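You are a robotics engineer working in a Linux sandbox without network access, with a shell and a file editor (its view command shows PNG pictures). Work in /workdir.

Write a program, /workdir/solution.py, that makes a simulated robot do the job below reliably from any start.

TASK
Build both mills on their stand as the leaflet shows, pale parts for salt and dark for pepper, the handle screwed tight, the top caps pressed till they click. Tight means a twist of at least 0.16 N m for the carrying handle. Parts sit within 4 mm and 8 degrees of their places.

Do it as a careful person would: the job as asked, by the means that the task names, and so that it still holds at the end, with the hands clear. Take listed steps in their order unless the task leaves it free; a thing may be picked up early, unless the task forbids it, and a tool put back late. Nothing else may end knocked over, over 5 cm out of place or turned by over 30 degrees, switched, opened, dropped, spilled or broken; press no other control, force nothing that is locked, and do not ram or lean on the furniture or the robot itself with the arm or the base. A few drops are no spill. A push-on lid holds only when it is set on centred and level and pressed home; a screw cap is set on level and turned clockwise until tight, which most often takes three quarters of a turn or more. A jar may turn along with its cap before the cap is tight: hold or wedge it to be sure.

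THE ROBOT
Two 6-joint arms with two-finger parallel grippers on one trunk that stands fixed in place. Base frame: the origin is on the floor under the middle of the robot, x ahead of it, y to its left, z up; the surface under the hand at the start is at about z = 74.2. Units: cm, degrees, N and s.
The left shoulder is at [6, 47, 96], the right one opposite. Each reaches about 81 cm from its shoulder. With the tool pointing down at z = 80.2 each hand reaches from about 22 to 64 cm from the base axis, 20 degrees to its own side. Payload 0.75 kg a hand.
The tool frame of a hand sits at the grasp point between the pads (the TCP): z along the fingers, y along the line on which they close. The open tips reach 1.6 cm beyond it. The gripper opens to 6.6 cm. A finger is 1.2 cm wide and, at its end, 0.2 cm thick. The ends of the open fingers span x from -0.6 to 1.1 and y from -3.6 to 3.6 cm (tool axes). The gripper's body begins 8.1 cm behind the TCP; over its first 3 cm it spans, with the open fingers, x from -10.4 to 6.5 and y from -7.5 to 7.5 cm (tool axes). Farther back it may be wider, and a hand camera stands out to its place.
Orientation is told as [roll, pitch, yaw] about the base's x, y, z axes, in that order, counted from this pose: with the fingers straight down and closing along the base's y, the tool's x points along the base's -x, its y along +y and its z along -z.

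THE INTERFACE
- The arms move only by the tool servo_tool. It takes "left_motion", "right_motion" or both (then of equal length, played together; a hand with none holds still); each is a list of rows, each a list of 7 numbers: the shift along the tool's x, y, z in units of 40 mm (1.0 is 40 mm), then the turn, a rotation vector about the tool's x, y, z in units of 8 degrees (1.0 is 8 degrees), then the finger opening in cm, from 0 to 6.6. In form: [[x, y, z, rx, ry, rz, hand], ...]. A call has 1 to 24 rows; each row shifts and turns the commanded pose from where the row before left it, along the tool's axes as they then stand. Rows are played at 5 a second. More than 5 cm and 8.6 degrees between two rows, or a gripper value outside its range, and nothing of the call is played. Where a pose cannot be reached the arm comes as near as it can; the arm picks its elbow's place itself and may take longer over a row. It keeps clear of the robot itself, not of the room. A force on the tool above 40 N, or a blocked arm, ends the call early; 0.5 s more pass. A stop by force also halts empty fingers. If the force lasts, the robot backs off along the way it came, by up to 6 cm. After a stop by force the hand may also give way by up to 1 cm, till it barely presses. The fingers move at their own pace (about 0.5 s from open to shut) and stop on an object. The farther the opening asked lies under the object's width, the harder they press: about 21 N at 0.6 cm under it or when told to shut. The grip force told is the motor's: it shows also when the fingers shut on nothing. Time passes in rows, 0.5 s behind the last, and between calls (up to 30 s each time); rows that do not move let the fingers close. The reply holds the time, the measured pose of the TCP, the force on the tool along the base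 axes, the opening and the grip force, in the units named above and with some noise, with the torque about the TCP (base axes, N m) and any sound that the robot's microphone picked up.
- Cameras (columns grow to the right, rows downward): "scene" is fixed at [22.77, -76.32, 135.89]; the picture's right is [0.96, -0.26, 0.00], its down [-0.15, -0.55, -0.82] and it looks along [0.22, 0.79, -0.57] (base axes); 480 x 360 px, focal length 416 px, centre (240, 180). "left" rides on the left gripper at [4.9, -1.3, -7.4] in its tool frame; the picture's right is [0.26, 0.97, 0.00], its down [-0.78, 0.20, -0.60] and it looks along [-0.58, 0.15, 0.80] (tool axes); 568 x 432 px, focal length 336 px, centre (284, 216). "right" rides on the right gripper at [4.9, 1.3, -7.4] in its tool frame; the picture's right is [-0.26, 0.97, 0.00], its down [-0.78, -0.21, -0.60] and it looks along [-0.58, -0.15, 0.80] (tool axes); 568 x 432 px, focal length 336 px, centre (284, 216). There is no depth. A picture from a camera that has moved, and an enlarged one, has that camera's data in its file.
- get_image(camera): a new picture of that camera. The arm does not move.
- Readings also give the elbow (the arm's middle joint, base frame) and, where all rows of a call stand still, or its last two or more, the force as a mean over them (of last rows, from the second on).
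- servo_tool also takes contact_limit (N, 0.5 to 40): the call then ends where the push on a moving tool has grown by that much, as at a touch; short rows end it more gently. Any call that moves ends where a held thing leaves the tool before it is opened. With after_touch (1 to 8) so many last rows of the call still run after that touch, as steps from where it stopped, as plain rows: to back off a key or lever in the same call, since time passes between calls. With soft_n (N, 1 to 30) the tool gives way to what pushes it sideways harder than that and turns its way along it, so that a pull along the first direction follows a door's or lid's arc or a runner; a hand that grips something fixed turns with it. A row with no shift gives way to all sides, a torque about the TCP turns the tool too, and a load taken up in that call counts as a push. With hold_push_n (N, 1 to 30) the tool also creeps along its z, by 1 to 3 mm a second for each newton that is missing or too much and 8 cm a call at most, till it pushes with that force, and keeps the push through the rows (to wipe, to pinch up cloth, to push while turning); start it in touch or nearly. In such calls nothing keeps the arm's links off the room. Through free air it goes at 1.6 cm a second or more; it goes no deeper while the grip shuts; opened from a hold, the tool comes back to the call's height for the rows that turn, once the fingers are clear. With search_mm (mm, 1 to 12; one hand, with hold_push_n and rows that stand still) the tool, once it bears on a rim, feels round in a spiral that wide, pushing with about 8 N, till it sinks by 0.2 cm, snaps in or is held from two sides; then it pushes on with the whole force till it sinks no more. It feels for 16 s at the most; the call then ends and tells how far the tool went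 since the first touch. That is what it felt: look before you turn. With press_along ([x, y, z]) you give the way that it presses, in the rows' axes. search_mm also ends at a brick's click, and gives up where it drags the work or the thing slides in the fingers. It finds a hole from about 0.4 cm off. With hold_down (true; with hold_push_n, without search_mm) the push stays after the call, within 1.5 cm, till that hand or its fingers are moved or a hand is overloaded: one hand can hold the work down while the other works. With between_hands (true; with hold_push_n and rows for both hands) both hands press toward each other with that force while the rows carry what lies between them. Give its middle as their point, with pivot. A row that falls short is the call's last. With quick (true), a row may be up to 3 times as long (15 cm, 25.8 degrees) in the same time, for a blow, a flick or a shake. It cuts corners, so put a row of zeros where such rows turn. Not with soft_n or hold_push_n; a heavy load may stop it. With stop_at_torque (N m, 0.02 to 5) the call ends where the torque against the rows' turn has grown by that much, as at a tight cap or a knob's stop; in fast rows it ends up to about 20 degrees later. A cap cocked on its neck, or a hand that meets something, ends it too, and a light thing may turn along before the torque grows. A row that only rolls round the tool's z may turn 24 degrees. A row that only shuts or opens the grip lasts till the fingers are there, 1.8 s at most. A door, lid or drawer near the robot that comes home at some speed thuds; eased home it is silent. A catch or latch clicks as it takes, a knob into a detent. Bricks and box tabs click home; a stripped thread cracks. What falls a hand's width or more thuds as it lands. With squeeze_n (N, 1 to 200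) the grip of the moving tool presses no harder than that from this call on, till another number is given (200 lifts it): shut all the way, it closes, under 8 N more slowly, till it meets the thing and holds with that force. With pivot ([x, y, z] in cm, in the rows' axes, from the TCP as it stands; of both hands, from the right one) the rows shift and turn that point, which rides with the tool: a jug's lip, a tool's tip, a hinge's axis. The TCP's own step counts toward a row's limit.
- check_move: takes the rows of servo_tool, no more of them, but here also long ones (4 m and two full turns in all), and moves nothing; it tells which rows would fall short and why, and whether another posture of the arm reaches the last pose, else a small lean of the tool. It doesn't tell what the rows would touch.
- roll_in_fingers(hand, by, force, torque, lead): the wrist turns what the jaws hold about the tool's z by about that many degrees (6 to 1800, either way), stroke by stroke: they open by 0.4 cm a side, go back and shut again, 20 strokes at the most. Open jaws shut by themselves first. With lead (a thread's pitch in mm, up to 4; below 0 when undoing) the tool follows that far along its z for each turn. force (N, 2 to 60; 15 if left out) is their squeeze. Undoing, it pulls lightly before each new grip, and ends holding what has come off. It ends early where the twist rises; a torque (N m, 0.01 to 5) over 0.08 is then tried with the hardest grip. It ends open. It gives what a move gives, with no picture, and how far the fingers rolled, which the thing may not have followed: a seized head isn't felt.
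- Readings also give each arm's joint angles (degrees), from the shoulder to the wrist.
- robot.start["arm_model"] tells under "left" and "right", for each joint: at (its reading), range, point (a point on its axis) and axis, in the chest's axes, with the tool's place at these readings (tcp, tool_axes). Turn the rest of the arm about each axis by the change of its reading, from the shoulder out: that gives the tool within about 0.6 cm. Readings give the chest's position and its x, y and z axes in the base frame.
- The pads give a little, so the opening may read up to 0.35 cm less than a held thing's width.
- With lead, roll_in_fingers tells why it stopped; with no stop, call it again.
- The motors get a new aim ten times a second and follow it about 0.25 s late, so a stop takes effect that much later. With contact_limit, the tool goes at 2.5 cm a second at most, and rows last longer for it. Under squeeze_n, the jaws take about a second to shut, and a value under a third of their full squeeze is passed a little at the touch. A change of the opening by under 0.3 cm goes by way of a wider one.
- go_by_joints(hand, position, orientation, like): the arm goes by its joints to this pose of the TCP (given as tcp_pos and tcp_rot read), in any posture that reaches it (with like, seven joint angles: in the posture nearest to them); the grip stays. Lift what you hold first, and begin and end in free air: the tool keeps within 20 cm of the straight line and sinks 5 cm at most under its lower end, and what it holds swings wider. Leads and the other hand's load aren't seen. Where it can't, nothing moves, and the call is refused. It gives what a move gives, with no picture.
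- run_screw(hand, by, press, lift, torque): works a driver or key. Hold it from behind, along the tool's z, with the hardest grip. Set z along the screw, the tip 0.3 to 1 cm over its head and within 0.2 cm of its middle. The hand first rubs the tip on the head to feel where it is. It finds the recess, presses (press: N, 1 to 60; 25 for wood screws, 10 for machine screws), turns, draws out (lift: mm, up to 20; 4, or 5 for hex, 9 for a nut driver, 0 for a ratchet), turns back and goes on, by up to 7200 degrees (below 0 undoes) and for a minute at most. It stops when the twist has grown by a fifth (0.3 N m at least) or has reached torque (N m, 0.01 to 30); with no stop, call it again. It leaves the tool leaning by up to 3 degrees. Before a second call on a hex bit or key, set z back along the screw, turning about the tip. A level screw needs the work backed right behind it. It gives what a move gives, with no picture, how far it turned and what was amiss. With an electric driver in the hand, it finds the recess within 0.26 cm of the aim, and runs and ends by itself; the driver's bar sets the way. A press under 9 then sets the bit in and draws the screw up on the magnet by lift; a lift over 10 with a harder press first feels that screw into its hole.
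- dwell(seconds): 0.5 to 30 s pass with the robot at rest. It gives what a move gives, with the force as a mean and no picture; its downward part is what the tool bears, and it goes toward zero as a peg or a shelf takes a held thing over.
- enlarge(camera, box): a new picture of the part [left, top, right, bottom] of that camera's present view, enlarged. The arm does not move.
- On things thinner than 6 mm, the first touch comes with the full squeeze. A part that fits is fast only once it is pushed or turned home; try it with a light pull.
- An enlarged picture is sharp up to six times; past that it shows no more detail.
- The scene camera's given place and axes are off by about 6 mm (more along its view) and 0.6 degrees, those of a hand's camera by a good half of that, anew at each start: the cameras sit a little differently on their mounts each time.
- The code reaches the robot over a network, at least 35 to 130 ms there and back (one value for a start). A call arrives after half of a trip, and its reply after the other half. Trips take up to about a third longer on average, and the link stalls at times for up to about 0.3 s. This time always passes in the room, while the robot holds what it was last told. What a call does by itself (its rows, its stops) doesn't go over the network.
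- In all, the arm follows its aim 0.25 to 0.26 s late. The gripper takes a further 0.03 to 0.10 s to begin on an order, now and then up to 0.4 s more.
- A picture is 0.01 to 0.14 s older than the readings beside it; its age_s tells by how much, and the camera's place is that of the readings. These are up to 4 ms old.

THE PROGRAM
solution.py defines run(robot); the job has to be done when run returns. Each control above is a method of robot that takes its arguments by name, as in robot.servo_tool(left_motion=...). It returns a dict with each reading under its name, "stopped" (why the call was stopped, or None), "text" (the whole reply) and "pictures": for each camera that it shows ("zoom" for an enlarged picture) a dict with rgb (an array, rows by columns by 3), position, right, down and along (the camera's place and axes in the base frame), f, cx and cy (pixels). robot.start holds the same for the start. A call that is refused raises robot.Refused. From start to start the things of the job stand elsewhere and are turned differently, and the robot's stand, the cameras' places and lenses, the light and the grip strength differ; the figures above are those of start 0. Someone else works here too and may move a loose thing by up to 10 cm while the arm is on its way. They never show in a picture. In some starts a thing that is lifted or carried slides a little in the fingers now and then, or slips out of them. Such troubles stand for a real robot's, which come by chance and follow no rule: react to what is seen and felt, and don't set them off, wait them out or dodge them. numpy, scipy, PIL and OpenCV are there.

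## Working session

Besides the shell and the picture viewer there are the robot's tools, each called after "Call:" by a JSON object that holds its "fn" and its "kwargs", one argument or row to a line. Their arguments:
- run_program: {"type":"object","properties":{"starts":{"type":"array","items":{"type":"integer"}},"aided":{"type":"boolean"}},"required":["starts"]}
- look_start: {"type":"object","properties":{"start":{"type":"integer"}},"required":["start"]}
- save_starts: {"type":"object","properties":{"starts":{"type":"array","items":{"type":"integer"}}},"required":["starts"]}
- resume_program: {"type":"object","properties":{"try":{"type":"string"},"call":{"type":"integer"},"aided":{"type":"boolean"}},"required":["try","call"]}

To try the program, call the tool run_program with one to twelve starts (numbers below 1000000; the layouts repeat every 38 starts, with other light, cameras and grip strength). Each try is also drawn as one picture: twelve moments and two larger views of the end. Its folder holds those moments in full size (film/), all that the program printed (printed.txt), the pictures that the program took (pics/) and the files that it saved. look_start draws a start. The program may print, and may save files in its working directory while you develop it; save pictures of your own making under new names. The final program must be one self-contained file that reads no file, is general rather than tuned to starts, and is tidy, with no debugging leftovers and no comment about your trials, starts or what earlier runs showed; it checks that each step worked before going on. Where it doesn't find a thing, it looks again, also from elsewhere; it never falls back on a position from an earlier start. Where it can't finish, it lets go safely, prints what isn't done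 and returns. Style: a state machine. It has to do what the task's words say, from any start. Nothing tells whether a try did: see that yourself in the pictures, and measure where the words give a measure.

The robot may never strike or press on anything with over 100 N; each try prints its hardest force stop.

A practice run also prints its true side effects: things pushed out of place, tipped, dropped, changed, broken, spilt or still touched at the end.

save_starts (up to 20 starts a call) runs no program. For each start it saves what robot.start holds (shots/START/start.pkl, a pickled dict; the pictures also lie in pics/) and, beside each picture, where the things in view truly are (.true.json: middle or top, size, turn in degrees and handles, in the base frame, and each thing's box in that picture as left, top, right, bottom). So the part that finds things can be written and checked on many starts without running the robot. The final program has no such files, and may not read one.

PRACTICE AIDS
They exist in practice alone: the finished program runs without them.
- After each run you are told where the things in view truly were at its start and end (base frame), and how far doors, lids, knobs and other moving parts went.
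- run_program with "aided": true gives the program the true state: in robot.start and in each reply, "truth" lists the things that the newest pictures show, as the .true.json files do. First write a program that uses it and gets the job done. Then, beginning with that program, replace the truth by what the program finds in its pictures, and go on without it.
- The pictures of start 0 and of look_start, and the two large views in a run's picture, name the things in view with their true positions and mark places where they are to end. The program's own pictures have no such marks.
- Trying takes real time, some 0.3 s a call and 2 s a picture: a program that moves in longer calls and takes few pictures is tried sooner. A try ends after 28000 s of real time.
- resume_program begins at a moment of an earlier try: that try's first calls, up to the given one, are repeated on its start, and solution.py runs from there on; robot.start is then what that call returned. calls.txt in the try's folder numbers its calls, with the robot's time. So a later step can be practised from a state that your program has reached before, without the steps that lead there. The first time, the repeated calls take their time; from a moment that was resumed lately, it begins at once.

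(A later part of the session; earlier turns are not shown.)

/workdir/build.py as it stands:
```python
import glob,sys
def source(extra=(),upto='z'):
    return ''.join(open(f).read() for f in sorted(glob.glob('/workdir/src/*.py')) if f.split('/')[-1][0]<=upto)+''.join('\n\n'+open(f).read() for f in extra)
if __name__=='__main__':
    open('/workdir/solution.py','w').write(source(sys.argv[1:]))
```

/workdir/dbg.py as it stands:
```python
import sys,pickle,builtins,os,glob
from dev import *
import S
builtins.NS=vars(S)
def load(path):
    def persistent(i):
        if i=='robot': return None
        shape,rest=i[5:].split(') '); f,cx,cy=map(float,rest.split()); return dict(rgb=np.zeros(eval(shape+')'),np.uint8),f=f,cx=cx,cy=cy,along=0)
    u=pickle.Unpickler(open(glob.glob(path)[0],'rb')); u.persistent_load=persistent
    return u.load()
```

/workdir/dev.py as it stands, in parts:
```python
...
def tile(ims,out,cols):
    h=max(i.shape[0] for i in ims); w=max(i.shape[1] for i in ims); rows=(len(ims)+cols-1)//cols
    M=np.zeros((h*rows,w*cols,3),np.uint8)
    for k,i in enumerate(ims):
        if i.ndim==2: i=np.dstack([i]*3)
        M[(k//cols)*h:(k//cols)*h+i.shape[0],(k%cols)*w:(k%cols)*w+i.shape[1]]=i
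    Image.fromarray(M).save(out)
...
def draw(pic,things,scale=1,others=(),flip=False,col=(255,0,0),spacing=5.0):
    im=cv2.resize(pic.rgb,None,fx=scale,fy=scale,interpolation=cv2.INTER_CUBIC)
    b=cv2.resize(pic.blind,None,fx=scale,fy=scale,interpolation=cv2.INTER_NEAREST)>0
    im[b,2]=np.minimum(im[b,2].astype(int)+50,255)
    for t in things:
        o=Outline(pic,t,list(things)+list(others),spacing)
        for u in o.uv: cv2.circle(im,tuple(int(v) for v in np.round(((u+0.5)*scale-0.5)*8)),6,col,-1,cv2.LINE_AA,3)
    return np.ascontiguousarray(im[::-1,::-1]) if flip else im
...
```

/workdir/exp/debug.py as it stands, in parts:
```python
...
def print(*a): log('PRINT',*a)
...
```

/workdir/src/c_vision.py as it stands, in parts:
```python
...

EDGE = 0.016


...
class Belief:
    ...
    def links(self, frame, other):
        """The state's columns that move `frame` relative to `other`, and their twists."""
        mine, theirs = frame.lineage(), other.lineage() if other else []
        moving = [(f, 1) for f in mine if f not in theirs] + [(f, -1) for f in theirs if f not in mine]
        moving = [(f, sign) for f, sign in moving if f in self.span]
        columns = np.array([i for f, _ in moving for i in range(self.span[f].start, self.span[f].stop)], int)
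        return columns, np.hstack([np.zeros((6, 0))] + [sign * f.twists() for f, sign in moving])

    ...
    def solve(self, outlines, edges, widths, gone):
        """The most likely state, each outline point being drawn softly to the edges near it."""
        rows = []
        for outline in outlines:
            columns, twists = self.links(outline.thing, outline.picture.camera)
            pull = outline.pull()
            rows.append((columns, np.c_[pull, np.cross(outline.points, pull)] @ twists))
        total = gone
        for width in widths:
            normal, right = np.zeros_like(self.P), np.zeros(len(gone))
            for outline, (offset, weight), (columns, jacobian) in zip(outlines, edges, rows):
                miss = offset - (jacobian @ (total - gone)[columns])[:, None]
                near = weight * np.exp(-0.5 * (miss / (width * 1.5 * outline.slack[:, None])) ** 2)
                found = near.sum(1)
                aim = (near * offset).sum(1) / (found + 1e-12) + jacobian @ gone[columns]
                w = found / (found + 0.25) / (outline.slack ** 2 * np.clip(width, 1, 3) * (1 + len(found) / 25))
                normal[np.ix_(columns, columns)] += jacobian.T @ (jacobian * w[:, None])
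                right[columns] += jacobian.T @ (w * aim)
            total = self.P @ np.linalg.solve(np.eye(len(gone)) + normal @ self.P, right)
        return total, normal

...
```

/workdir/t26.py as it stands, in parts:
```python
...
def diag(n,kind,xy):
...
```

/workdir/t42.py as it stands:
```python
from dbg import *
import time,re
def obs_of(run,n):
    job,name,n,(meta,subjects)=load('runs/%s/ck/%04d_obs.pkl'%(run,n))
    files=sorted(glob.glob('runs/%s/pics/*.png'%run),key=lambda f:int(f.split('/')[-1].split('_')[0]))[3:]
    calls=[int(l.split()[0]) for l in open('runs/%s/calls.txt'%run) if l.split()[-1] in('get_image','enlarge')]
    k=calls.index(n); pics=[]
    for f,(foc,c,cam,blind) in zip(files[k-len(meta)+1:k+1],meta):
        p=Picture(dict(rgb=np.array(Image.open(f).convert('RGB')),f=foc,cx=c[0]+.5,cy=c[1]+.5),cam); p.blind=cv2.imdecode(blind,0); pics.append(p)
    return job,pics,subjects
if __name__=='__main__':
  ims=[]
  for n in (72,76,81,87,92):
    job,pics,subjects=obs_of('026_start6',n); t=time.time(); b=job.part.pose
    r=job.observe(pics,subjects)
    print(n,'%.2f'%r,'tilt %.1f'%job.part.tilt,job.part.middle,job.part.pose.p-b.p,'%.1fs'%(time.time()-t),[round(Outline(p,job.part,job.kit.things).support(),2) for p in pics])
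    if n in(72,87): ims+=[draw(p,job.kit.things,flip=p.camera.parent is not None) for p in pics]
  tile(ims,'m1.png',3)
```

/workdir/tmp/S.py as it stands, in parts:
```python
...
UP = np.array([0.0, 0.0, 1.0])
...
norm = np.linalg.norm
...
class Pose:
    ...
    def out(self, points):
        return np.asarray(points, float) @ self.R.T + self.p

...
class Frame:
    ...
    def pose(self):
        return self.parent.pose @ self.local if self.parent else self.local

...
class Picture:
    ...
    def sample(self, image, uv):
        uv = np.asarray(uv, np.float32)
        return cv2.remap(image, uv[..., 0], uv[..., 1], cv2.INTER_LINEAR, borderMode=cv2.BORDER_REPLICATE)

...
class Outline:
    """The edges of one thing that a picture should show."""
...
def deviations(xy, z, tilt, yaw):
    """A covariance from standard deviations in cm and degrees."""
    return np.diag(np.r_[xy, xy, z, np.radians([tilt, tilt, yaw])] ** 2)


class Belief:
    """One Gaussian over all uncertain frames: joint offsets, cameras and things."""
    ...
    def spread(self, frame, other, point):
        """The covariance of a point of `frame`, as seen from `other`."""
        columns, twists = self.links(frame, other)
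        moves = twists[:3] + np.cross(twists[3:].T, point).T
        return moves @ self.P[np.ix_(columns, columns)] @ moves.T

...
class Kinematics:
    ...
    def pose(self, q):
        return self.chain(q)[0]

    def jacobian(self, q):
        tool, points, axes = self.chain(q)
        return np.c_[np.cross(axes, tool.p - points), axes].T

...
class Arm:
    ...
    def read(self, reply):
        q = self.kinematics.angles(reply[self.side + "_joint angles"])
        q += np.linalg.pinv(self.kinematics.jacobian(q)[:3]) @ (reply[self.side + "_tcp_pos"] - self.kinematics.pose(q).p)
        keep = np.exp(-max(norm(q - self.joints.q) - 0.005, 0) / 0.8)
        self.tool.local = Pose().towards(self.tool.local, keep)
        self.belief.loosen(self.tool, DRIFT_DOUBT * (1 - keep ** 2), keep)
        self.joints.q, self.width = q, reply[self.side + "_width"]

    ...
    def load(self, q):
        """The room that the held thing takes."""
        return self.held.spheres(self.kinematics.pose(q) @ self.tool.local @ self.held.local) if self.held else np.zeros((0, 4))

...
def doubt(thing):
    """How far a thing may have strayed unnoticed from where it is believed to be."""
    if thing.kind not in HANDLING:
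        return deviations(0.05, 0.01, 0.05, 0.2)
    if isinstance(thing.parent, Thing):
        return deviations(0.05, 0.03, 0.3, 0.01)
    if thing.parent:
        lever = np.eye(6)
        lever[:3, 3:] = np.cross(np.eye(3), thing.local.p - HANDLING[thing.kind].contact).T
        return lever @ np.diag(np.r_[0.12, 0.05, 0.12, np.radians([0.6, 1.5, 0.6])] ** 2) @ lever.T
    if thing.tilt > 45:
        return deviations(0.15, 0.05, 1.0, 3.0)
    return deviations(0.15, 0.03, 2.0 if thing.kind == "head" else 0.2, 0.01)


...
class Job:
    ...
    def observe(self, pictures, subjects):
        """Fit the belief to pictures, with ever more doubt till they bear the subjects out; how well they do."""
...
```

```bash
cd /workdir; rm S.py; head -20 dev.py; cat > t58.py <<'E'
import glob,re,numpy as np
from collections import defaultdict
D=defaultdict(list); low=[]
for f in sorted(glob.glob('runs/0[23]*_start*/out.txt')):
    if f<'runs/027': continue
    state=''
    for l in open(f):
        m=re.match(r'\d+ (\w+) ',l)
        if m: state=m[1]
        m=re.match(r'   see (\d+) x(\d+) (\S+) (\w+) (.*?) moved (.*)',l)
        if not m or state not in('align','thread','carry','inspect'): continue
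        for j,part in enumerate(m[5].split()):
            kind,v=part.split(':')
            for cam,s in zip(m[4],v.split('/')):
                a,n=s[:-1].split('('); a,n=float(a),int(n)
                if n>=30:
                    D[kind,'part' if j==0 else 'guide',cam=='s'].append(a)
                    if a<0.45 and j==0 and state!='inspect': low.append('%s %s %s'%(f.split('/')[1],state,l.strip()[:190]))
for k in sorted(D): print(k,len(D[k]),np.percentile(D[k],[0,2,10,50]).round(2))
print(len(low)); print('\n'.join(sorted(set(low))[:60]))
E
python3 t58.py
```

```text
import pickle, numpy as np, cv2, json
from scipy.spatial.transform import Rotation as Rot
from PIL import Image
def camR(p): return np.array([p['right'],p['down'],p['along']]).T
def proj(p,X,R=None,C=None):
    R=camR(p) if R is None else R; C=p['position'] if C is None else C
    Q=(np.asarray(X,float)-C)@R
    return np.stack([p['cx']+p['f']*Q[...,0]/Q[...,2],p['cy']+p['f']*Q[...,1]/Q[...,2]],-1),Q[...,2]
def circ(c,r,z,n=48):
    a=np.linspace(0,2*np.pi,n,endpoint=False); return np.stack([c[0]+r*np.cos(a),c[1]+r*np.sin(a),z+0*a],1)
def tile(ims,out,cols):
    h=max(i.shape[0] for i in ims); w=max(i.shape[1] for i in ims); rows=(len(ims)+cols-1)//cols
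    M=np.zeros((h*rows,w*cols,3),np.uint8)
    for k,i in enumerate(ims):
        if i.ndim==2: i=np.dstack([i]*3)
        M[(k//cols)*h:(k//cols)*h+i.shape[0],(k%cols)*w:(k%cols)*w+i.shape[1]]=i
    Image.fromarray(M).save(out)
def loadpic(path):
    p=json.load(open(path.replace('.png','.json')))
    p={k:(np.array(v) if isinstance(v,list) else v) for k,v in p.items()}
('barrel', 'guide', False) 108 [0.64 0.69 0.77 0.87]
('barrel', 'guide', True) 29 [0.76 0.77 0.87 1.  ]
('barrel', 'part', False) 452 [0.51 0.58 0.66 0.76]
('barrel', 'part', True) 112 [0.57 0.6  0.65 0.76]
('cap', 'part', False) 290 [0.3  0.44 0.68 0.78]
('cap', 'part', True) 42 [0.18 0.25 0.72 0.8 ]
('collar', 'part', False) 444 [0.46 0.56 0.62 0.69]
('collar', 'part', True) 136 [0.46 0.49 0.57 0.64]
('foot', 'guide', False) 242 [0.51 0.56 0.59 0.64]
('foot', 'guide', True) 74 [0.52 0.54 0.59 0.63]
('foot', 'part', False) 275 [0.47 0.56 0.6  0.65]
('foot', 'part', True) 58 [0.54 0.56 0.61 0.66]
('handle', 'part', False) 267 [0.53 0.63 0.66 0.72]
('handle', 'part', True) 128 [0.43 0.59 0.67 0.71]
('head', 'part', False) 349 [0.56 0.57 0.65 0.74]
('head', 'part', True) 118 [0.6  0.62 0.69 0.75]
('ring', 'guide', False) 85 [0.46 0.49 0.56 0.8 ]
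('ring', 'guide', True) 27 [0.57 0.57 0.63 0.79]
('ring', 'part', False) 452 [0.5  0.57 0.62 0.72]
('ring', 'part', True) 57 [0.51 0.58 0.65 0.76]
('spindle', 'guide', False) 321 [0.12 0.53 0.73 0.85]
('spindle', 'guide', True) 138 [0.12 0.3  0.72 0.83]
('spindle', 'part', False) 293 [0.21 0.47 0.57 0.7 ]
('spindle', 'part', True) 87 [0.44 0.49 0.59 0.69]
('spring', 'part', False) 269 [0.37 0.55 0.6  0.7 ]
('spring', 'part', True) 28 [0.57 0.58 0.61 0.68]
('stand', 'guide', False) 219 [0.1  0.22 0.53 0.67]
('stand', 'guide', True) 95 [0.05 0.15 0.53 0.64]
16
027_start19 carry see 96 x13 0.59 ls handle:0.74(66)/0.43(61) moved [-0.06 -0.1  -0.09] tilt 1.3 true [33.7, -15.8, 86.4] tilt 1 err [ 0.47 -0.16  0.08]
027_start30 align see 391 x1 0.56 rls spindle:0.69(24)/0.57(149)/0.44(37) foot:0.00(0)/0.58(348)/0.63(261) moved [-0.62 -0.55  0.14] tilt 1.3 true [50.1, -12.3, 86.0] tilt 0 err [ 0.13  0.45 -0.1 ]
029_start16 align see 945 x1 0.59 lr cap:0.70(54)/0.44(32) spindle:0.85(15)/0.73(12) moved [0.01 0.   0.02] tilt 0.3
033_start27 align see 430 x2 0.56 rl spindle:0.94(28)/0.36(146) foot:0.00(0)/0.69(367) moved [0.17 1.16 0.28] tilt 2.0 true [50.3, -5.7, 83.4] tilt 19 err [ 0.07 -0.07  2.74]
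033_start27 align see 435 x2 0.53 rl spindle:0.93(30)/0.31(145) foot:0.00(0)/0.68(365) moved [0.15 0.56 0.62] tilt 3.5 true [50.0, -6.3, 83.2] tilt 25 err [ 0.02 -0.34  2.93]
033_start27 align see 438 x4 0.54 rl spindle:0.94(28)/0.33(145) foot:0.00(0)/0.68(367) moved [0.05 0.08 0.11] tilt 4.0 true [50.0, -6.3, 83.2] tilt 25 err [-0.01 -0.34  2.99]
033_start35 align see 1121 x13 0.31 rls cap:0.36(59)/0.00(0)/0.23(22) spindle:0.46(25)/0.00(0)/0.46(25) moved [ 0.63  0.08 -0.27] tilt 0.9
033_start35 align see 1126 x13 0.36 rls cap:0.45(63)/0.37(72)/0.26(58) spindle:0.46(32)/0.34(33)/0.41(32) moved [ 0.58  0.02 -1.32] tilt 4.3
033_start35 align see 1135 x13 0.32 rls cap:0.32(70)/0.46(62)/0.18(59) spindle:0.49(28)/0.23(36)/0.31(30) moved [-0.33  0.19  0.23] tilt 1.8
033_start35 align see 1140 x13 0.17 rls cap:0.30(71)/0.48(61)/0.31(52) spindle:0.27(32)/0.12(37)/0.13(37) moved [-0.13  0.02  0.04] tilt 2.2
033_start35 align see 1145 x13 0.17 rls cap:0.41(70)/0.54(49)/0.32(41) spindle:0.27(30)/0.15(37)/0.12(37) moved [0.02 0.06 0.22] tilt 2.1
033_start35 align see 469 x1 0.58 rls spring:0.68(41)/0.37(33)/0.72(17) spindle:0.81(26)/0.90(43)/0.79(48) moved [0.04 0.   0.09] tilt 4.6 true [50.1, -12.9, 92.2] tilt 0 err [0.18 0.17 0.05]
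```

```bash
cd /workdir; grep -n "S\b" dev.py | head -5; cat > t59.py <<'E'
from t42 import *
import S
np.set_printoptions(precision=2,suppress=True)
def peak(o,img):
    t=np.arange(-6,7)
    line=o.uv[:,None]+t[None,:,None]*o.across[:,None]
    v=sum(o.picture.sample(img,line+k*o.along[:,None]) for k in (-1.5,0,1.5))/3
    s=np.sqrt(((v[:,2:]-v[:,:-2])**2).mean(2))/2; l,m,r=s[:,:-2],s[:,1:-1],s[:,2:]
    k=m.argmax(1); i=np.arange(len(k)); off=t[2:-2]+np.clip(.5*(r-l)/np.maximum(2*m-l-r,1e-9),-.5,.5)
    return off[i,k],(v[:,4:]-v[:,:-4]).mean(2)[i,k],k
for run in ['033_start46','033_start27','033_start22','033_start24','033_start31','033_start25','033_start26','029_start10']:
  L=open('runs/%s/out.txt'%run).read().split('\n'); D={}
  ns=[int(m[1]) for m in (re.match(r'   see (\d+) x1 ',l) for l in L) if m][30::5]
  for n in ns:
    job,pics,subj=obs_of(run,n)
    for p in pics:
      lin=cv2.GaussianBlur((p.rgb.astype(np.float32)/255)**2.2,(0,0),0.8)
      for th in job.kit.things:
        o=Outline(p,th,job.kit.things)
        if len(o)<10: continue
        a,c,k=peak(o,p.tone); b,_,k2=peak(o,lin); ok=(abs(a-b)<2.5)&(k>0)&(k<8)&(k2>0)&(k2<8)&(abs(c)>0.15)
        D.setdefault((job.rig.cameras[p.camera][0],p.f>500),[]).append(np.c_[c,b-a][ok])
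  for key in sorted(D):
    d=np.vstack(D[key]); r=d[:,1]/d[:,0]
    print(run,key,len(d),'k by contrast',np.array([np.median(r[(abs(d[:,0])>lo)&(abs(d[:,0])<=hi)]) if ((abs(d[:,0])>lo)&(abs(d[:,0])<=hi)).sum()>20 else 0 for lo,hi in((.15,.4),(.4,.8),(.8,1.2),(1.2,3))]))
E
python3 t59.py
```

```text
23:open('/workdir/tmp/S.py','w').write(build.source())
25:import S
26:from S import *
31:        k=t['name'].split()[-1]; c=t['centre']; h=SHAPES[k].height
033_start46 ('l', False) 719 k by contrast [0.08 0.11 0.16 0.19]
033_start46 ('r', False) 1077 k by contrast [0.88 0.71 0.8  0.75]
033_start46 ('r', True) 633 k by contrast [1.   0.76 0.78 0.  ]
033_start27 ('l', False) 513 k by contrast [0.31 0.32 0.38 0.37]
033_start27 ('l', True) 337 k by contrast [0.27 0.31 0.   0.  ]
033_start27 ('r', False) 930 k by contrast [0.12 0.18 0.2  0.15]
033_start27 ('r', True) 217 k by contrast [0.17 0.18 0.   0.  ]
033_start27 ('s', True) 356 k by contrast [-0.03 -0.06 -0.03  0.  ]
033_start22 ('l', False) 4387 k by contrast [0.29 0.26 0.33 0.35]
033_start22 ('l', True) 1551 k by contrast [0.27 0.32 0.42 0.34]
033_start22 ('r', False) 3222 k by contrast [0.27 0.23 0.28 0.32]
033_start22 ('r', True) 3081 k by contrast [0.24 0.24 0.25 0.27]
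033_start22 ('s', True) 3326 k by contrast [0.23 0.26 0.33 0.28]
033_start24 ('l', False) 2253 k by contrast [-0.08 -0.1  -0.07 -0.03]
033_start24 ('l', True) 2223 k by contrast [-0.06 -0.12 -0.01 -0.02]
033_start24 ('r', False) 4148 k by contrast [0.23 0.24 0.31 0.28]
033_start24 ('r', True) 944 k by contrast [0.32 0.25 0.22 0.  ]
033_start24 ('s', True) 1096 k by contrast [0.07 0.09 0.14 0.  ]
033_start31 ('l', False) 2710 k by contrast [0.67 0.67 0.67 0.66]
033_start31 ('l', True) 2355 k by contrast [0.76 0.7  0.77 0.69]
033_start31 ('r', False) 4024 k by contrast [0.4  0.35 0.43 0.41]
033_start31 ('r', True) 2789 k by contrast [0.47 0.39 0.39 0.  ]
033_start31 ('s', True) 4559 k by contrast [0.3  0.31 0.39 0.35]
033_start25 ('l', False) 3351 k by contrast [0.18 0.17 0.27 0.28]
033_start25 ('l', True) 2326 k by contrast [0.22 0.2  0.28 0.27]
033_start25 ('r', False) 4240 k by contrast [0.26 0.22 0.27 0.26]
033_start25 ('r', True) 1669 k by contrast [0.23 0.23 0.22 0.  ]
033_start25 ('s', True) 3287 k by contrast [-0.01 -0.03  0.12  0.  ]
033_start26 ('l', False) 2776 k by contrast [0.31 0.27 0.33 0.33]
033_start26 ('l', True) 2054 k by contrast [0.29 0.31 0.36 0.4 ]
033_start26 ('r', False) 4052 k by contrast [-0.01 -0.06  0.02  0.03]
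033_start26 ('r', True) 1319 k by contrast [-0.   -0.08  0.01  0.  ]
033_start26 ('s', True) 1848 k by contrast [0.23 0.26 0.35 0.  ]
029_start10 ('l', False) 2544 k by contrast [0.24 0.25 0.31 0.37]
029_start10 ('l', True) 1144 k by contrast [0.28 0.28 0.29 0.  ]
029_start10 ('r', False) 2227 k by contrast [0.15 0.16 0.26 0.27]
029_start10 ('r', True) 1170 k by contrast [0.19 0.16 0.19 0.  ]
029_start10 ('s', True) 3236 k by contrast [-0.09 -0.03  0.07  0.  ]
```

```bash
cd /workdir; grep -B3 -A1 "shut to 0.1" runs/033_start46/out.txt | cut -c1-200; ls runs/033_start46/film; python3 - <<'E'
from t42 import *
job,name,n,_=load('runs/033_start46/ck/0451_recover.pkl'); print({k:v for k,v in job.rig.reply.items() if k.startswith('right')})
job,name,n,_=load('runs/033_start46/ck/0523_recover.pkl'); print({k:v for k,v in job.rig.reply.items() if k.startswith('right')})
ims=[]
for run,n in (('033_start46',445),('033_start46',435),('033_start24',440),('033_start31',447)):
    job,pics,s=obs_of(run,n); ims+=[p.rgb[::-1,::-1] if p.camera.parent else p.rgb for p in pics[:2]]
tile([np.clip(255*(i/255.)**0.6,0,255).astype(np.uint8) for i in ims[:6]],'m1.png',3)
E
```

```text
      play 449 r 2 err [-0.02  0.03 -0.15] [ 0.08  0.08  0.01 -0.23 -0.16  0.16] F [5.7, 2.3, -3.3] M [-0.01, -0.18, -0.21] w 2.78 0.0
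      play 450 r 2 err [-0.01  0.07 -0.07] [ 0.09  0.02  0.07  0.   -0.22 -0.08] F [-4.6, -1.6, -4.0] M [0.03, -0.15, -0.17] w 2.78 0.1
   settle 447 +3 [ 0.02 -0.07  0.14] -> [-0.    0.07 -0.07] [-0.04 -0.11 -0.09] True
PRINT Trouble in 'grasp': the fingers shut to 0.1 cm on the spindle
451 recover ('spindle', 'pepper') t=647 real=1107 cpu=76
--
520 grasp ('spindle', 'pepper') t=784 real=1308 cpu=122
      play 522 r 4 err [-0.   -0.    0.07] [ 0.02 -0.25  0.38  0.11 -0.27 -0.05] F [-20.7, -8.8, 3.3] M [0.08, 0.04, 0.0] w 2.8 0.0
   settle 522 +0 [ 0.   -0.01  0.1 ] -> [ 0.   -0.01  0.1 ] [ 0.01 -0.07 -0.2 ] True
PRINT Trouble in 'grasp': the fingers shut to 0.1 cm on the spindle
523 recover ('spindle', 'pepper') t=789 real=1314 cpu=122
00_0s.png
01_43s.png
02_92s.png
03_147s.png
04_211s.png
05_261s.png
06_358s.png
07_449s.png
08_615s.png
09_877s.png
10_979s.png
11_1144s.png
{'right_tcp_pos': [60.23, -8.66, 85.76], 'right_tcp_rot': [-1.3, -53.3, 86.0], 'right_ft_force': [-1.7, -0.1, -0.3], 'right_mean force': [-1.91, -0.19, -0.85], 'right_ft_torque': [-0.04, -0.18, -0.21], 'right_width': 0.12, 'right_grasp_force': 27.5, 'right_joint angles': [23.1, 58.1, 0.0, 49.5, 57.1, 56.8, -88.9], 'right_elbow': [32.56, -35.95, 106.46], "right joints allow a turn about the tool's z of": [260.0, -80.0]}
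{'right_tcp_pos': [60.39, -8.81, 85.87], 'right_tcp_rot': [-1.7, -53.3, 86.0], 'right_ft_force': [-19.6, -9.2, 2.5], 'right_mean force': [-20.57, -8.72, 2.64], 'right_ft_torque': [-0.08, -0.06, -0.06], 'right_width': 0.14, 'right_grasp_force': 27.8, 'right_joint angles': [22.9, 58.0, 0.0, 49.4, 57.0, 56.7, -88.8], 'right_elbow': [32.5, -35.81, 106.81], "right joints allow a turn about the tool's z of": [260.0, -80.0]}
```

View /workdir/m1.png

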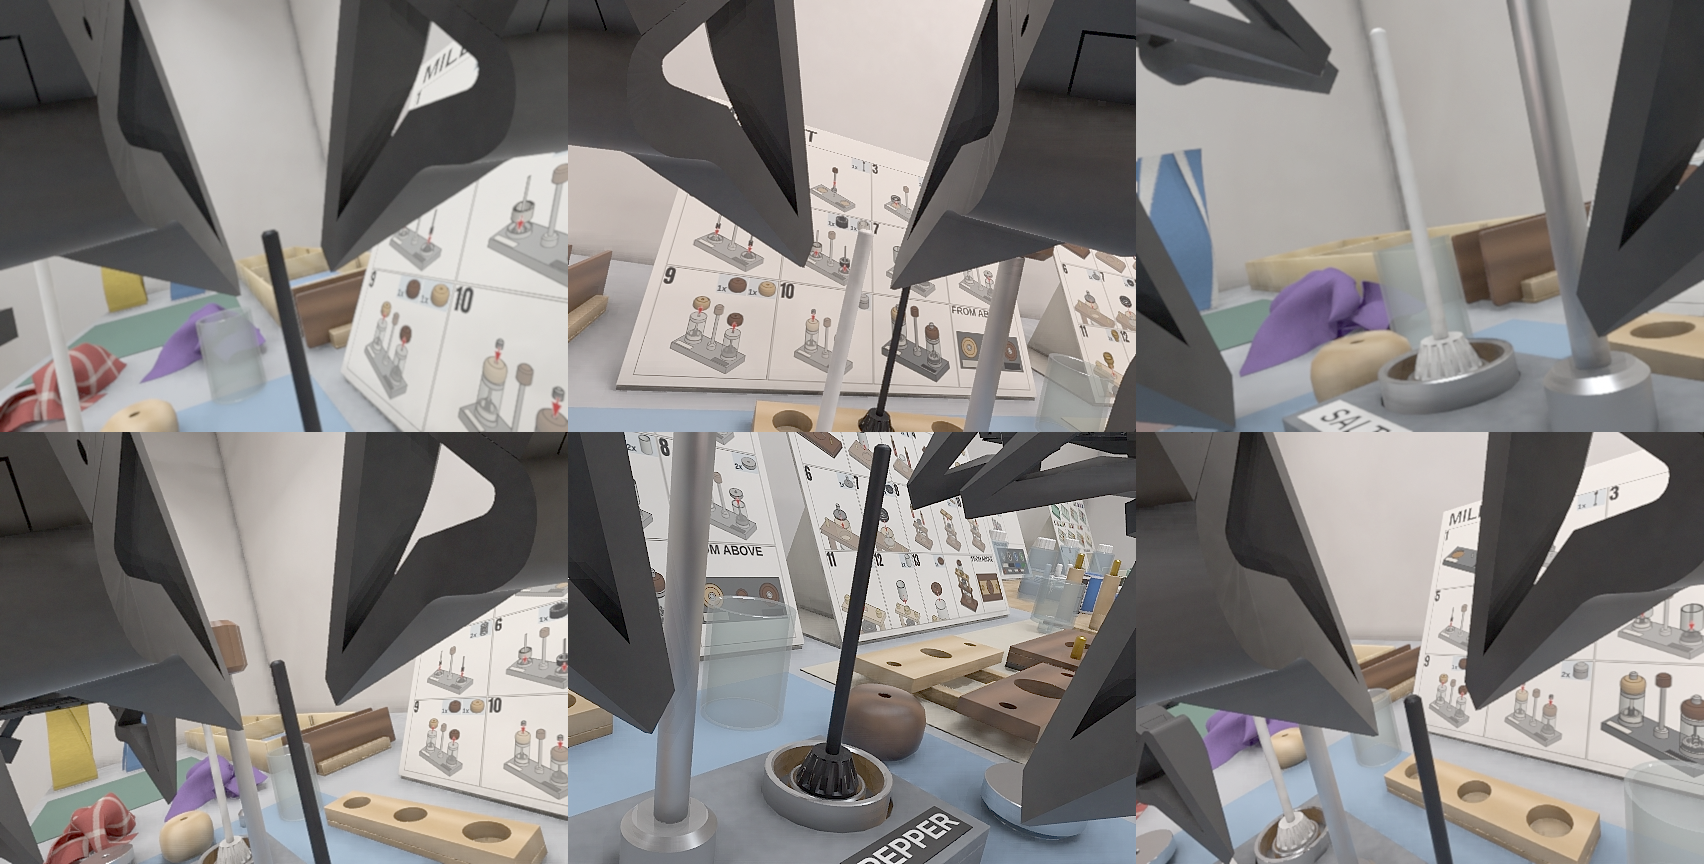

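```bash
cd /workdir; rm -rf src_b33; cp -r src src_b33; cat > t60.py <<'E'
from t42 import *
import S,sys
from multiprocessing import Pool
np.set_printoptions(precision=2,suppress=True,linewidth=200)
old=S.Outline.peaks
def new(self,reach):
    p=self.picture
    if not hasattr(p,'light'): p.light=cv2.GaussianBlur((p.rgb.astype(np.float32)/255)**G,(0,0),0.8)
    t=np.arange(-reach-2,reach+3)
    line=self.uv[:,None]+t[None,:,None]*self.across[:,None]
    def slopes(image):
        v=sum(p.sample(image,line+k*self.along[:,None]) for k in (-1.5,0,1.5))/3
        return np.sqrt(((v[:,2:]-v[:,:-2])**2).mean(2))/2
    slope,c=slopes(p.light),slopes(p.tone)[:,1:-1]
    left,mid,right=slope[:,:-2],slope[:,1:-1],slope[:,2:]
    weight=np.where((mid>left)&(mid>=right),c**2/(c**2+S.EDGE**2),0)
    weight*=p.sample(p.blind,line[:,2:-2])==0
    offset=t[2:-2]+np.clip(0.5*(right-left)/np.maximum(2*mid-left-right,1e-9),-0.5,0.5)
    return offset,weight*(0.5+0.5*c/(c.max(1,keepdims=True)+1e-9))
def one(a):
    global G
    run,n,kind,true=a; res=[]
    for f,G in ((old,0),(new,1.0),(new,2.2)):
        S.Outline.peaks=f; job,pics,subj=obs_of(run,n); r=job.observe(pics,subj)
        res.append(np.r_[r,job.part.middle-subj[-1].middle*(len(subj)>1),job.part.middle,job.part.shade])
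    return run,n,kind,len(pics),np.array(res)
jobs=[]
for run in ['033_start46','033_start22','033_start24','033_start31','033_start25','033_start26']:
    L=open('runs/%s/out.txt'%run).read().split('\n')
    ms=[m for m in (re.match(r'   see (\d+) x1 \S+ \w+ (\w+):',l) for l in L) if m][30:]
    jobs+=[(run,int(m[1]),m[2],0) for i,m in enumerate(ms) if i%3==0 or (m[2]=='spindle' and run=='033_start46')]
R=Pool(os.cpu_count()).map(one,jobs)
for kind in S.HANDLING:
    A=np.array([r[4] for r in R if r[2]==kind]); 
    if len(A): print(kind,len(A),'support',A[:,:,0].mean(0),'min',A[:,:,0].min(0),'shift',np.percentile(norm(A[:,2,1:4]-A[:,0,1:4],axis=1),[50,90,100]))
for r in R:
    if r[0]=='033_start46' and r[2]=='spindle': print(r[1],r[4][:,0],r[4][:,5])
E
nproc; time python3 t60.py
```

```text
2
handle 21 support [0.77 0.77 0.76] min [0.66 0.66 0.66] shift [0.03 0.04 0.05]
foot 17 support [0.63 0.63 0.62] min [0.56 0.57 0.56] shift [0.01 0.02 0.03]
spindle 29 support [0.75 0.77 0.77] min [0.6  0.6  0.57] shift [0.03 0.32 0.44]
spring 19 support [0.74 0.74 0.74] min [0.66 0.67 0.62] shift [0.01 0.04 0.07]
ring 19 support [0.71 0.71 0.7 ] min [0.6  0.6  0.59] shift [0.01 0.03 0.04]
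barrel 20 support [0.75 0.75 0.74] min [0.63 0.63 0.63] shift [0.   0.01 0.01]
collar 20 support [0.72 0.72 0.72] min [0.59 0.6  0.6 ] shift [0.01 0.02 0.03]
head 19 support [0.74 0.74 0.74] min [0.68 0.66 0.66] shift [0.01 0.02 0.04]
cap 16 support [0.8  0.8  0.77] min [0.68 0.67 0.59] shift [0.01 0.03 0.1 ]
408 [0.79 0.79 0.79] [-4.05 -4.04 -4.05]
410 [0.84 0.85 0.86] [-4.07 -4.06 -4.06]
422 [0.61 0.6  0.57] [-2.36 -2.37 -2.37]
435 [0.69 0.68 0.65] [-2.33 -2.33 -2.33]
438 [0.68 0.81 0.82] [-9.66 -9.66 -9.72]
440 [0.78 0.81 0.79] [-9.29 -9.43 -9.62]
443 [0.84 0.91 0.9 ] [-8.9  -9.   -9.14]
445 [0.94 0.95 0.87] [-8.8  -8.98 -9.21]
513 [0.63 0.78 0.84] [-9.87 -9.85 -9.91]
515 [0.8  0.85 0.85] [-9.43 -9.55 -9.73]
518 [0.78 0.86 0.88] [-9.15 -9.24 -9.38]
520 [0.93 0.94 0.89] [-8.93 -9.12 -9.36]
real	4m38.698s
user	8m42.231s
sys	0m2.965s
```

```bash
cd /workdir; python3 - <<'E'
s=open('src/c_vision.py').read()
s=s.replace('''        """The most likely state, each outline point being drawn softly to the edges near it."""
        rows = []
        for outline in outlines:
            columns, twists = self.links(outline.thing, outline.picture.camera)
            pull = outline.pull()
            rows.append((columns, np.c_[pull, np.cross(outline.points, pull)] @ twists))
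''','''        """The most likely state, each outline point being drawn softly to the edges near it.

        Blur makes dark things look a little thinner and pale ones thicker, so each outline may also swell as a whole.
        """
        rows = []
        for outline in outlines:
            columns, twists = self.links(outline.thing, outline.picture.camera)
            pull, swell = outline.pull(), SWELL * np.sign(((outline.uv - outline.uv.mean(0)) * outline.across).sum(1))
            rows.append((columns, np.c_[pull, np.cross(outline.points, pull)] @ twists, swell))
''')
s=s.replace("(offset, weight), (columns, jacobian) in zip","(offset, weight), (columns, jacobian, swell) in zip")
s=s.replace('''                normal[np.ix_(columns, columns)] += jacobian.T @ (jacobian * w[:, None])
                right[columns] += jacobian.T @ (w * aim)
''','''                gain = w * (jacobian.T - np.outer(jacobian.T @ (w * swell), swell) / (1 + w @ swell ** 2))
                normal[np.ix_(columns, columns)] += gain @ jacobian
                right[columns] += gain @ aim
''')
s=s.replace("EDGE = 0.016\n","EDGE, SWELL = 0.016, 1.0\n")
open('src/c_vision.py','w').write(s)
s=open('t60.py').read()
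s=s.replace("for f,G in ((old,0),(new,1.0),(new,2.2)):\n        S.Outline.peaks=f;","for S.SWELL in (0,1,2):\n        ").replace("         job","        job").replace("i%3==0","i%4==0")
open('t61.py','w').write(s)
E
time python3 t61.py
```

```text
handle 16 support [0.75 0.73 0.7 ] min [0.66 0.66 0.58] shift [0.09 0.32 0.34]
foot 13 support [0.64 0.62 0.62] min [0.59 0.54 0.54] shift [0.04 0.07 0.08]
spindle 26 support [0.78 0.77 0.77] min [0.6  0.58 0.58] shift [0.03 0.3  0.37]
spring 13 support [0.71 0.7  0.71] min [0.61 0.52 0.62] shift [0.04 0.12 0.21]
ring 15 support [0.69 0.67 0.67] min [0.61 0.57 0.58] shift [0.04 0.07 0.1 ]
barrel 15 support [0.7  0.69 0.68] min [0.62 0.62 0.61] shift [0.01 0.03 0.05]
collar 15 support [0.74 0.73 0.73] min [0.66 0.65 0.65] shift [0.02 0.03 0.05]
head 13 support [0.73 0.73 0.73] min [0.67 0.67 0.67] shift [0.02 0.04 0.05]
cap 12 support [0.81 0.81 0.8 ] min [0.72 0.73 0.73] shift [0.02 0.03 0.03]
408 [0.79 0.79 0.79] [-4.05 -4.07 -4.07]
410 [0.84 0.84 0.84] [-4.07 -4.07 -4.07]
422 [0.61 0.62 0.62] [-2.36 -2.37 -2.38]
435 [0.69 0.69 0.69] [-2.33 -2.33 -2.33]
438 [0.68 0.69 0.69] [-9.66 -9.66 -9.66]
440 [0.78 0.73 0.73] [-9.29 -9.62 -9.63]
443 [0.84 0.83 0.83] [-8.9  -9.01 -9.01]
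445 [0.94 0.93 0.93] [-8.8  -8.94 -8.95]
513 [0.63 0.63 0.62] [-9.87 -9.91 -9.94]
515 [0.8  0.7  0.69] [-9.43 -9.77 -9.79]
518 [0.78 0.77 0.77] [-9.15 -9.25 -9.26]
520 [0.93 0.9  0.89] [-8.93 -9.17 -9.19]
real	3m15.840s
user	6m19.485s
sys	0m3.885s
```

```bash
cd /workdir; cat > t62.py <<'E'
from t42 import *
import S
np.set_printoptions(precision=2,suppress=True,linewidth=200)
ims=[]
for n in (438,443):
    job,pics,subj=obs_of('033_start46',n); p=pics[0]; th=job.part
    print(n,'before',th.pose.p,'sd',np.sqrt(np.diag(job.belief.spread(th,None,th.top))),np.sqrt(np.diag(job.belief.spread(th,p.camera,th.top))),'cam',p.camera.pose.p)
    p.pose=p.camera.pose; ims.append(draw(p,job.kit.things,flip=True))
    sol=S.Belief.solve
    def solve(self,outlines,edges,widths,gone):
        r=sol(self,outlines,edges,widths,gone); print('  ',round(widths[0],1),r[0][self.span[th]][:3],r[0][self.span[job.arm.tool]][:3],np.degrees(r[0][self.span[job.arm.joints]]),[(o.thing.kind,len(o)) for o in outlines]); return r
    S.Belief.solve=solve; job.observe(pics,subj); S.Belief.solve=sol
    print('after',th.pose.p,'cam',p.camera.pose.p); ims.append(draw(p,job.kit.things,flip=True))
tile(ims,'m1.png',2)
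E
python3 t62.py
```

```text
438 before [ 60.44 -10.03  74.62] sd [0.03 0.04 0.01] [0.08 0.08 0.08] cam [ 57.94 -24.32  92.11]
   100.0 [-0.    0.23  0.03] [ 0.03 -0.    0.02] [ 0.  0. -0. -0.  0.  0.] [('stand', 11), ('rack', 14), ('handle', 45), ('spindle', 53), ('head', 32), ('collar', 29), ('spindle', 56), ('barrel', 114)]
   3.6 [0.01 0.2  0.03] [ 0.03 -0.03  0.02] [ 0.  0.  0. -0. -0.  0.] [('stand', 11), ('rack', 15), ('handle', 45), ('spindle', 53), ('head', 30), ('collar', 30), ('spindle', 58), ('barrel', 115)]
   2.0 [0.04 0.28 0.04] [ 0.03 -0.05  0.02] [-0.  0. -0. -0. -0.  0.] [('stand', 12), ('rack', 16), ('handle', 44), ('spindle', 53), ('head', 30), ('collar', 30), ('spindle', 58), ('barrel', 115)]
   1.2 [0.05 0.34 0.05] [ 0.07 -0.06  0.03] [-0.    0.01 -0.   -0.   -0.    0.  ] [('stand', 11), ('rack', 15), ('handle', 44), ('spindle', 53), ('head', 30), ('collar', 30), ('spindle', 59), ('barrel', 115)]
after [60.49 -9.68 74.68] cam [ 58.   -24.35  92.02]
443 before [60.59 -9.32 74.65] sd [0.05 0.17 0.04] [0.07 0.17 0.07] cam [ 58.01 -24.11  90.56]
   100.0 [-0.03  0.17  0.04] [ 0.02 -0.    0.01] [ 0.  0.  0. -0. -0.  0.] [('handle', 43), ('spindle', 50), ('head', 32), ('collar', 11), ('spindle', 57), ('barrel', 130)]
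   3.6 [-0.02  0.12  0.03] [ 0.11 -0.01  0.02] [ 0.    0.    0.   -0.   -0.01 -0.  ] [('handle', 43), ('spindle', 50), ('head', 32), ('collar', 11), ('spindle', 59), ('barrel', 130)]
   2.0 [0.   0.25 0.06] [ 0.07 -0.01  0.01] [ 0.   -0.    0.   -0.   -0.01  0.  ] [('handle', 45), ('spindle', 50), ('head', 32), ('collar', 11), ('spindle', 59), ('barrel', 130)]
   1.2 [0.01 0.27 0.07] [ 0.07 -0.01  0.02] [ 0.   -0.    0.   -0.   -0.01  0.  ] [('handle', 42), ('spindle', 51), ('head', 32), ('collar', 11), ('spindle', 60), ('barrel', 130)]
after [60.59 -9.06 74.72] cam [ 58.01 -24.14  90.52]
```

View /workdir/m1.png

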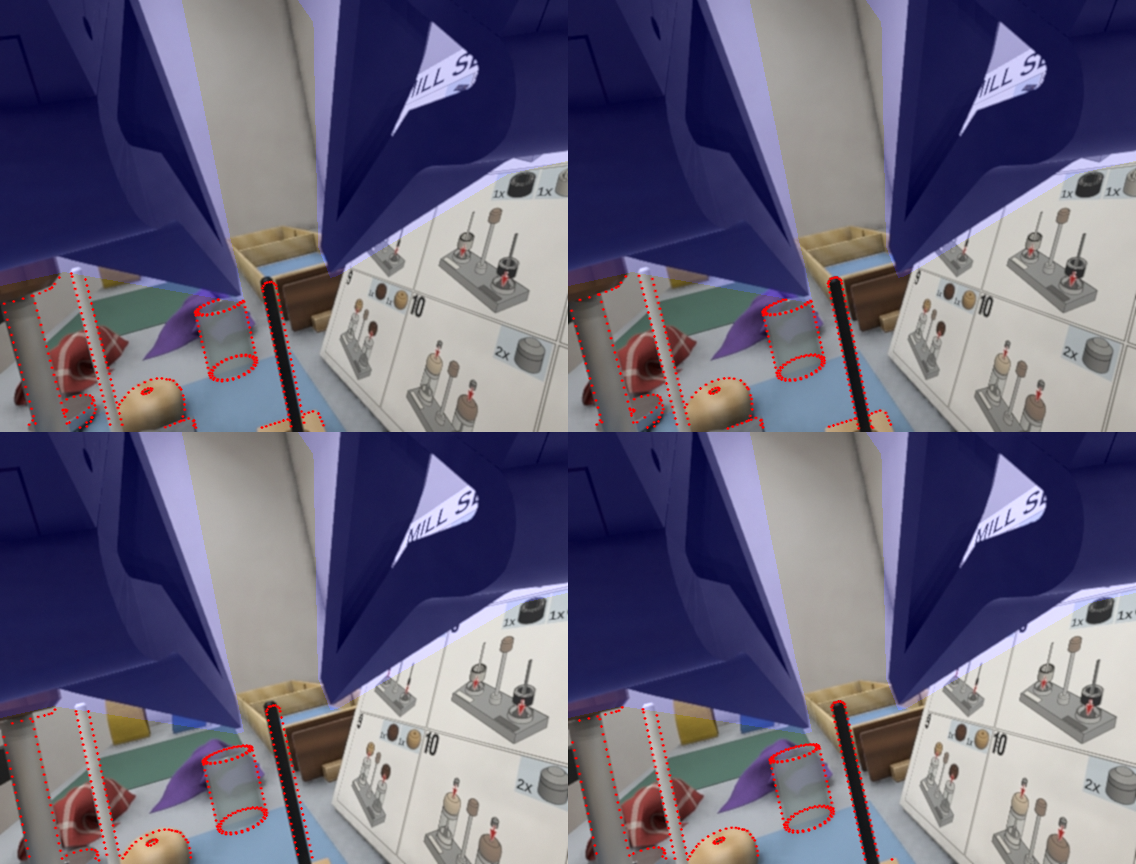

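```bash
cd /workdir; cp src_b33/c_vision.py src/c_vision.py; python3 - <<'E'
s=open('src/i_survey.py').read()
s=s.replace('''    return deviations(0.15, 0.03, 2.0 if thing.kind == "head" else 0.2, 0.01)''','''    if thing.kind == "spindle":
        return deviations(0.06, 0.12, 0.2, 0.01)
    return deviations(0.15, 0.03, 2.0 if thing.kind == "head" else 0.2, 0.01)''')
open('src/i_survey.py','w').write(s)
E
cat > t63.py <<'E'
from t42 import *
import S
np.set_printoptions(precision=2,suppress=True,linewidth=200)
exec(open('t60.py').read().split('old=S')[1].split('def one')[0].join(['old=S','']))
for run,ns in (('033_start46',(408,410,438,440,513,515)),('033_start27',(390,414,416)),('033_start24',(391,417,419)),('033_start31',(417,419)),('033_start22',(743,745))):
  for n in ns:
    out=[]
    for f,G in ((old,0),(new,1.0),(new,2.2)):
        S.Outline.peaks=f
        job,pics,subj=obs_of(run,n); th=job.part; b=th.pose.out(UP*10)-job.arm.tool.pose.p
        r=job.observe(pics,subj); d=th.pose.out(UP*10)-job.arm.tool.pose.p-b; out.append('%.2f %s'%(r,job.facing.T@d))
    print(run,n,*out)
E
python3 t63.py
```

```text
033_start46 408 0.84 [-0.   -0.04  0.16] 0.84 [-0.   -0.04  0.16] 0.84 [-0.01 -0.03  0.17]
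033_start46 410 0.85 [ 0.03 -0.04  0.06] 0.86 [ 0.02 -0.04  0.07] 0.85 [ 0.   -0.04  0.08]
033_start46 438 0.63 [0.04 0.06 0.22] 0.77 [0.03 0.07 0.24] 0.84 [0.01 0.08 0.26]
033_start46 440 0.79 [ 0.18 -0.06  0.16] 0.86 [ 0.11 -0.06  0.18] 0.87 [-0.01 -0.04  0.2 ]
033_start46 513 0.59 [-0.01 -0.01  0.16] 0.74 [-0.02  0.    0.16] 0.82 [-0.06  0.02  0.2 ]
033_start46 515 0.74 [0.25 0.01 0.06] 0.85 [0.19 0.02 0.08] 0.86 [0.07 0.03 0.1 ]
033_start27 390 0.79 [0.06 0.03 0.17] 0.80 [0.05 0.03 0.17] 0.80 [0.03 0.03 0.18]
033_start27 414 0.89 [0.05 0.11 0.17] 0.92 [0.04 0.11 0.18] 0.92 [0.03 0.11 0.19]
033_start27 416 0.96 [0.09 0.01 0.2 ] 0.97 [0.04 0.01 0.2 ] 0.95 [-0.    0.01  0.2 ]
033_start24 391 0.81 [-0.02 -0.06 -0.15] 0.80 [-0.02 -0.06 -0.14] 0.80 [-0.01 -0.06 -0.14]
033_start24 417 0.80 [0.08 0.12 0.15] 0.85 [0.06 0.12 0.16] 0.88 [0.04 0.13 0.17]
033_start24 419 0.89 [ 0.2  -0.    0.19] 0.91 [0.15 0.   0.19] 0.93 [0.08 0.01 0.2 ]
033_start31 417 0.78 [0.15 0.16 0.15] 0.87 [0.14 0.16 0.16] 0.89 [0.13 0.16 0.17]
033_start31 419 0.90 [ 0.14 -0.04  0.03] 0.93 [ 0.09 -0.03  0.04] 0.94 [ 0.03 -0.02  0.07]
033_start22 743 0.79 [-0.01 -0.1   0.12] 0.86 [-0.02 -0.1   0.13] 0.89 [-0.03 -0.1   0.15]
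033_start22 745 0.94 [0.09 0.05 0.08] 0.97 [0.05 0.04 0.1 ] 0.98 [0.   0.03 0.12]
```

```bash
cd /workdir; grep -h BEARS runs/0[23]*/out.txt | awk '{print $3, $NF, ($0 ~ /tilt (8|9|10)[0-9]/ ? "lying":"up")}' | sort | uniq -c; grep BEARS runs/0[23]*/out.txt | grep -E "tilt (8|9|10)[0-9]" | cut -c6-150; ls runs/033_start46/ck/*like* | wc -l
```

```text
     21 barrel False up
     19 barrel True up
      6 cap False lying
     49 cap False up
      9 cap True up
      4 collar True up
      9 foot True up
      1 handle True lying
      2 handle True up
      6 head False up
      1 head True lying
      1 head True up
      4 ring True up
      1 spindle False lying
     30 spindle False up
      3 spindle True lying
     21 spindle True up
     12 spring False lying
      8 spring False up
     17 spring True up
028_start18/out.txt:   BEARS 162 spring [62.51  0.63 74.85] tilt 90 [0.39 0.63 0.  ] False
028_start18/out.txt:   BEARS 169 spring [73.44  9.11 74.85] tilt 90 [0.36] False
028_start18/out.txt:   BEARS 170 spring [ 34.08 -41.88  74.85] tilt 90 [0.28 0.22 0.27 0.3 ] False
028_start18/out.txt:   BEARS 178 spring [ 34.45 -33.25  74.85] tilt 90 [0.55 0.28 0.3  0.34] False
028_start30/out.txt:   BEARS 169 spring [62.12  0.94 74.85] tilt 90 [0.   0.47 0.  ] False
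028_start30/out.txt:   BEARS 176 spring [61.84  1.1  74.85] tilt 90 [0.   0.67 0.79] False
028_start30/out.txt:   BEARS 183 spring [ 34.68 -41.58  74.85] tilt 90 [0.   0.24 0.22 0.3 ] False
028_start30/out.txt:   BEARS 191 spring [ 34.24 -44.02  74.85] tilt 90 [0.   0.18 0.07 0.06] False
028_start34/out.txt:   BEARS 151 spring [73.28 -6.26 74.85] tilt 90 [0.43] False
028_start34/out.txt:   BEARS 152 spring [64.22  5.81 74.85] tilt 90 [0.42 0.45] False
028_start34/out.txt:   BEARS 156 spring [ 34.68 -32.58  74.85] tilt 90 [0.   0.26 0.31 0.44] False
028_start34/out.txt:   BEARS 164 spring [ 34.08 -42.32  74.85] tilt 90 [0.38 0.24 0.26 0.28] False
029_start18/out.txt:   BEARS 129 handle [36.39 10.18 75.55] tilt 90 [0.76 0.52 0.58 0.59 0.7  0.48 0.42] True
031_start21/out.txt:   BEARS 905 head [62.4  21.13 76.85] tilt 90 [0.73 0.8  0.72 0.75 0.73] True
033_start35/out.txt:   BEARS 1194 cap [ 36.91 -33.05  75.  ] tilt 90 [0.27 0.27 0.33 0.22 0.23] False
033_start35/out.txt:   BEARS 1205 cap [ 36.98 -32.98  75.  ] tilt 90 [0.21 0.33 0.28 0.17 0.25] False
033_start35/out.txt:   BEARS 1216 cap [ 36.84 -33.1   75.  ] tilt 90 [0.28 0.32 0.3  0.25 0.28] False
033_start35/out.txt:   BEARS 1227 cap [ 34.58 -32.68  75.  ] tilt 90 [0.24 0.32 0.22 0.21 0.22 0.23] False
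033_start35/out.txt:   BEARS 1240 cap [ 34.51 -32.89  75.  ] tilt 90 [0.32 0.24 0.23 0.2  0.22 0.23] False
033_start35/out.txt:   BEARS 1266 cap [ 36.84 -32.89  75.  ] tilt 90 [0.26 0.33 0.49 0.34 0.25] False
033_start46/out.txt:   BEARS 568 spindle [ 67.73 -30.26  75.45] tilt 94 [0.55 0.59 0.54 0.53] True
033_start46/out.txt:   BEARS 614 spindle [68.22 -5.2  75.45] tilt 94 [0.39 0.35 0.48 0.31 0.53] False
033_start46/out.txt:   BEARS 625 spindle [67.64 -9.47 75.45] tilt 94 [0.57 0.65 0.59 0.48 0.41 0.6  0.6 ] True
033_start46/out.txt:   BEARS 680 spindle [67.34 -5.69 75.45] tilt 94 [0.49 0.61 0.63 0.68 0.57 0.61 0.55] True
41
```

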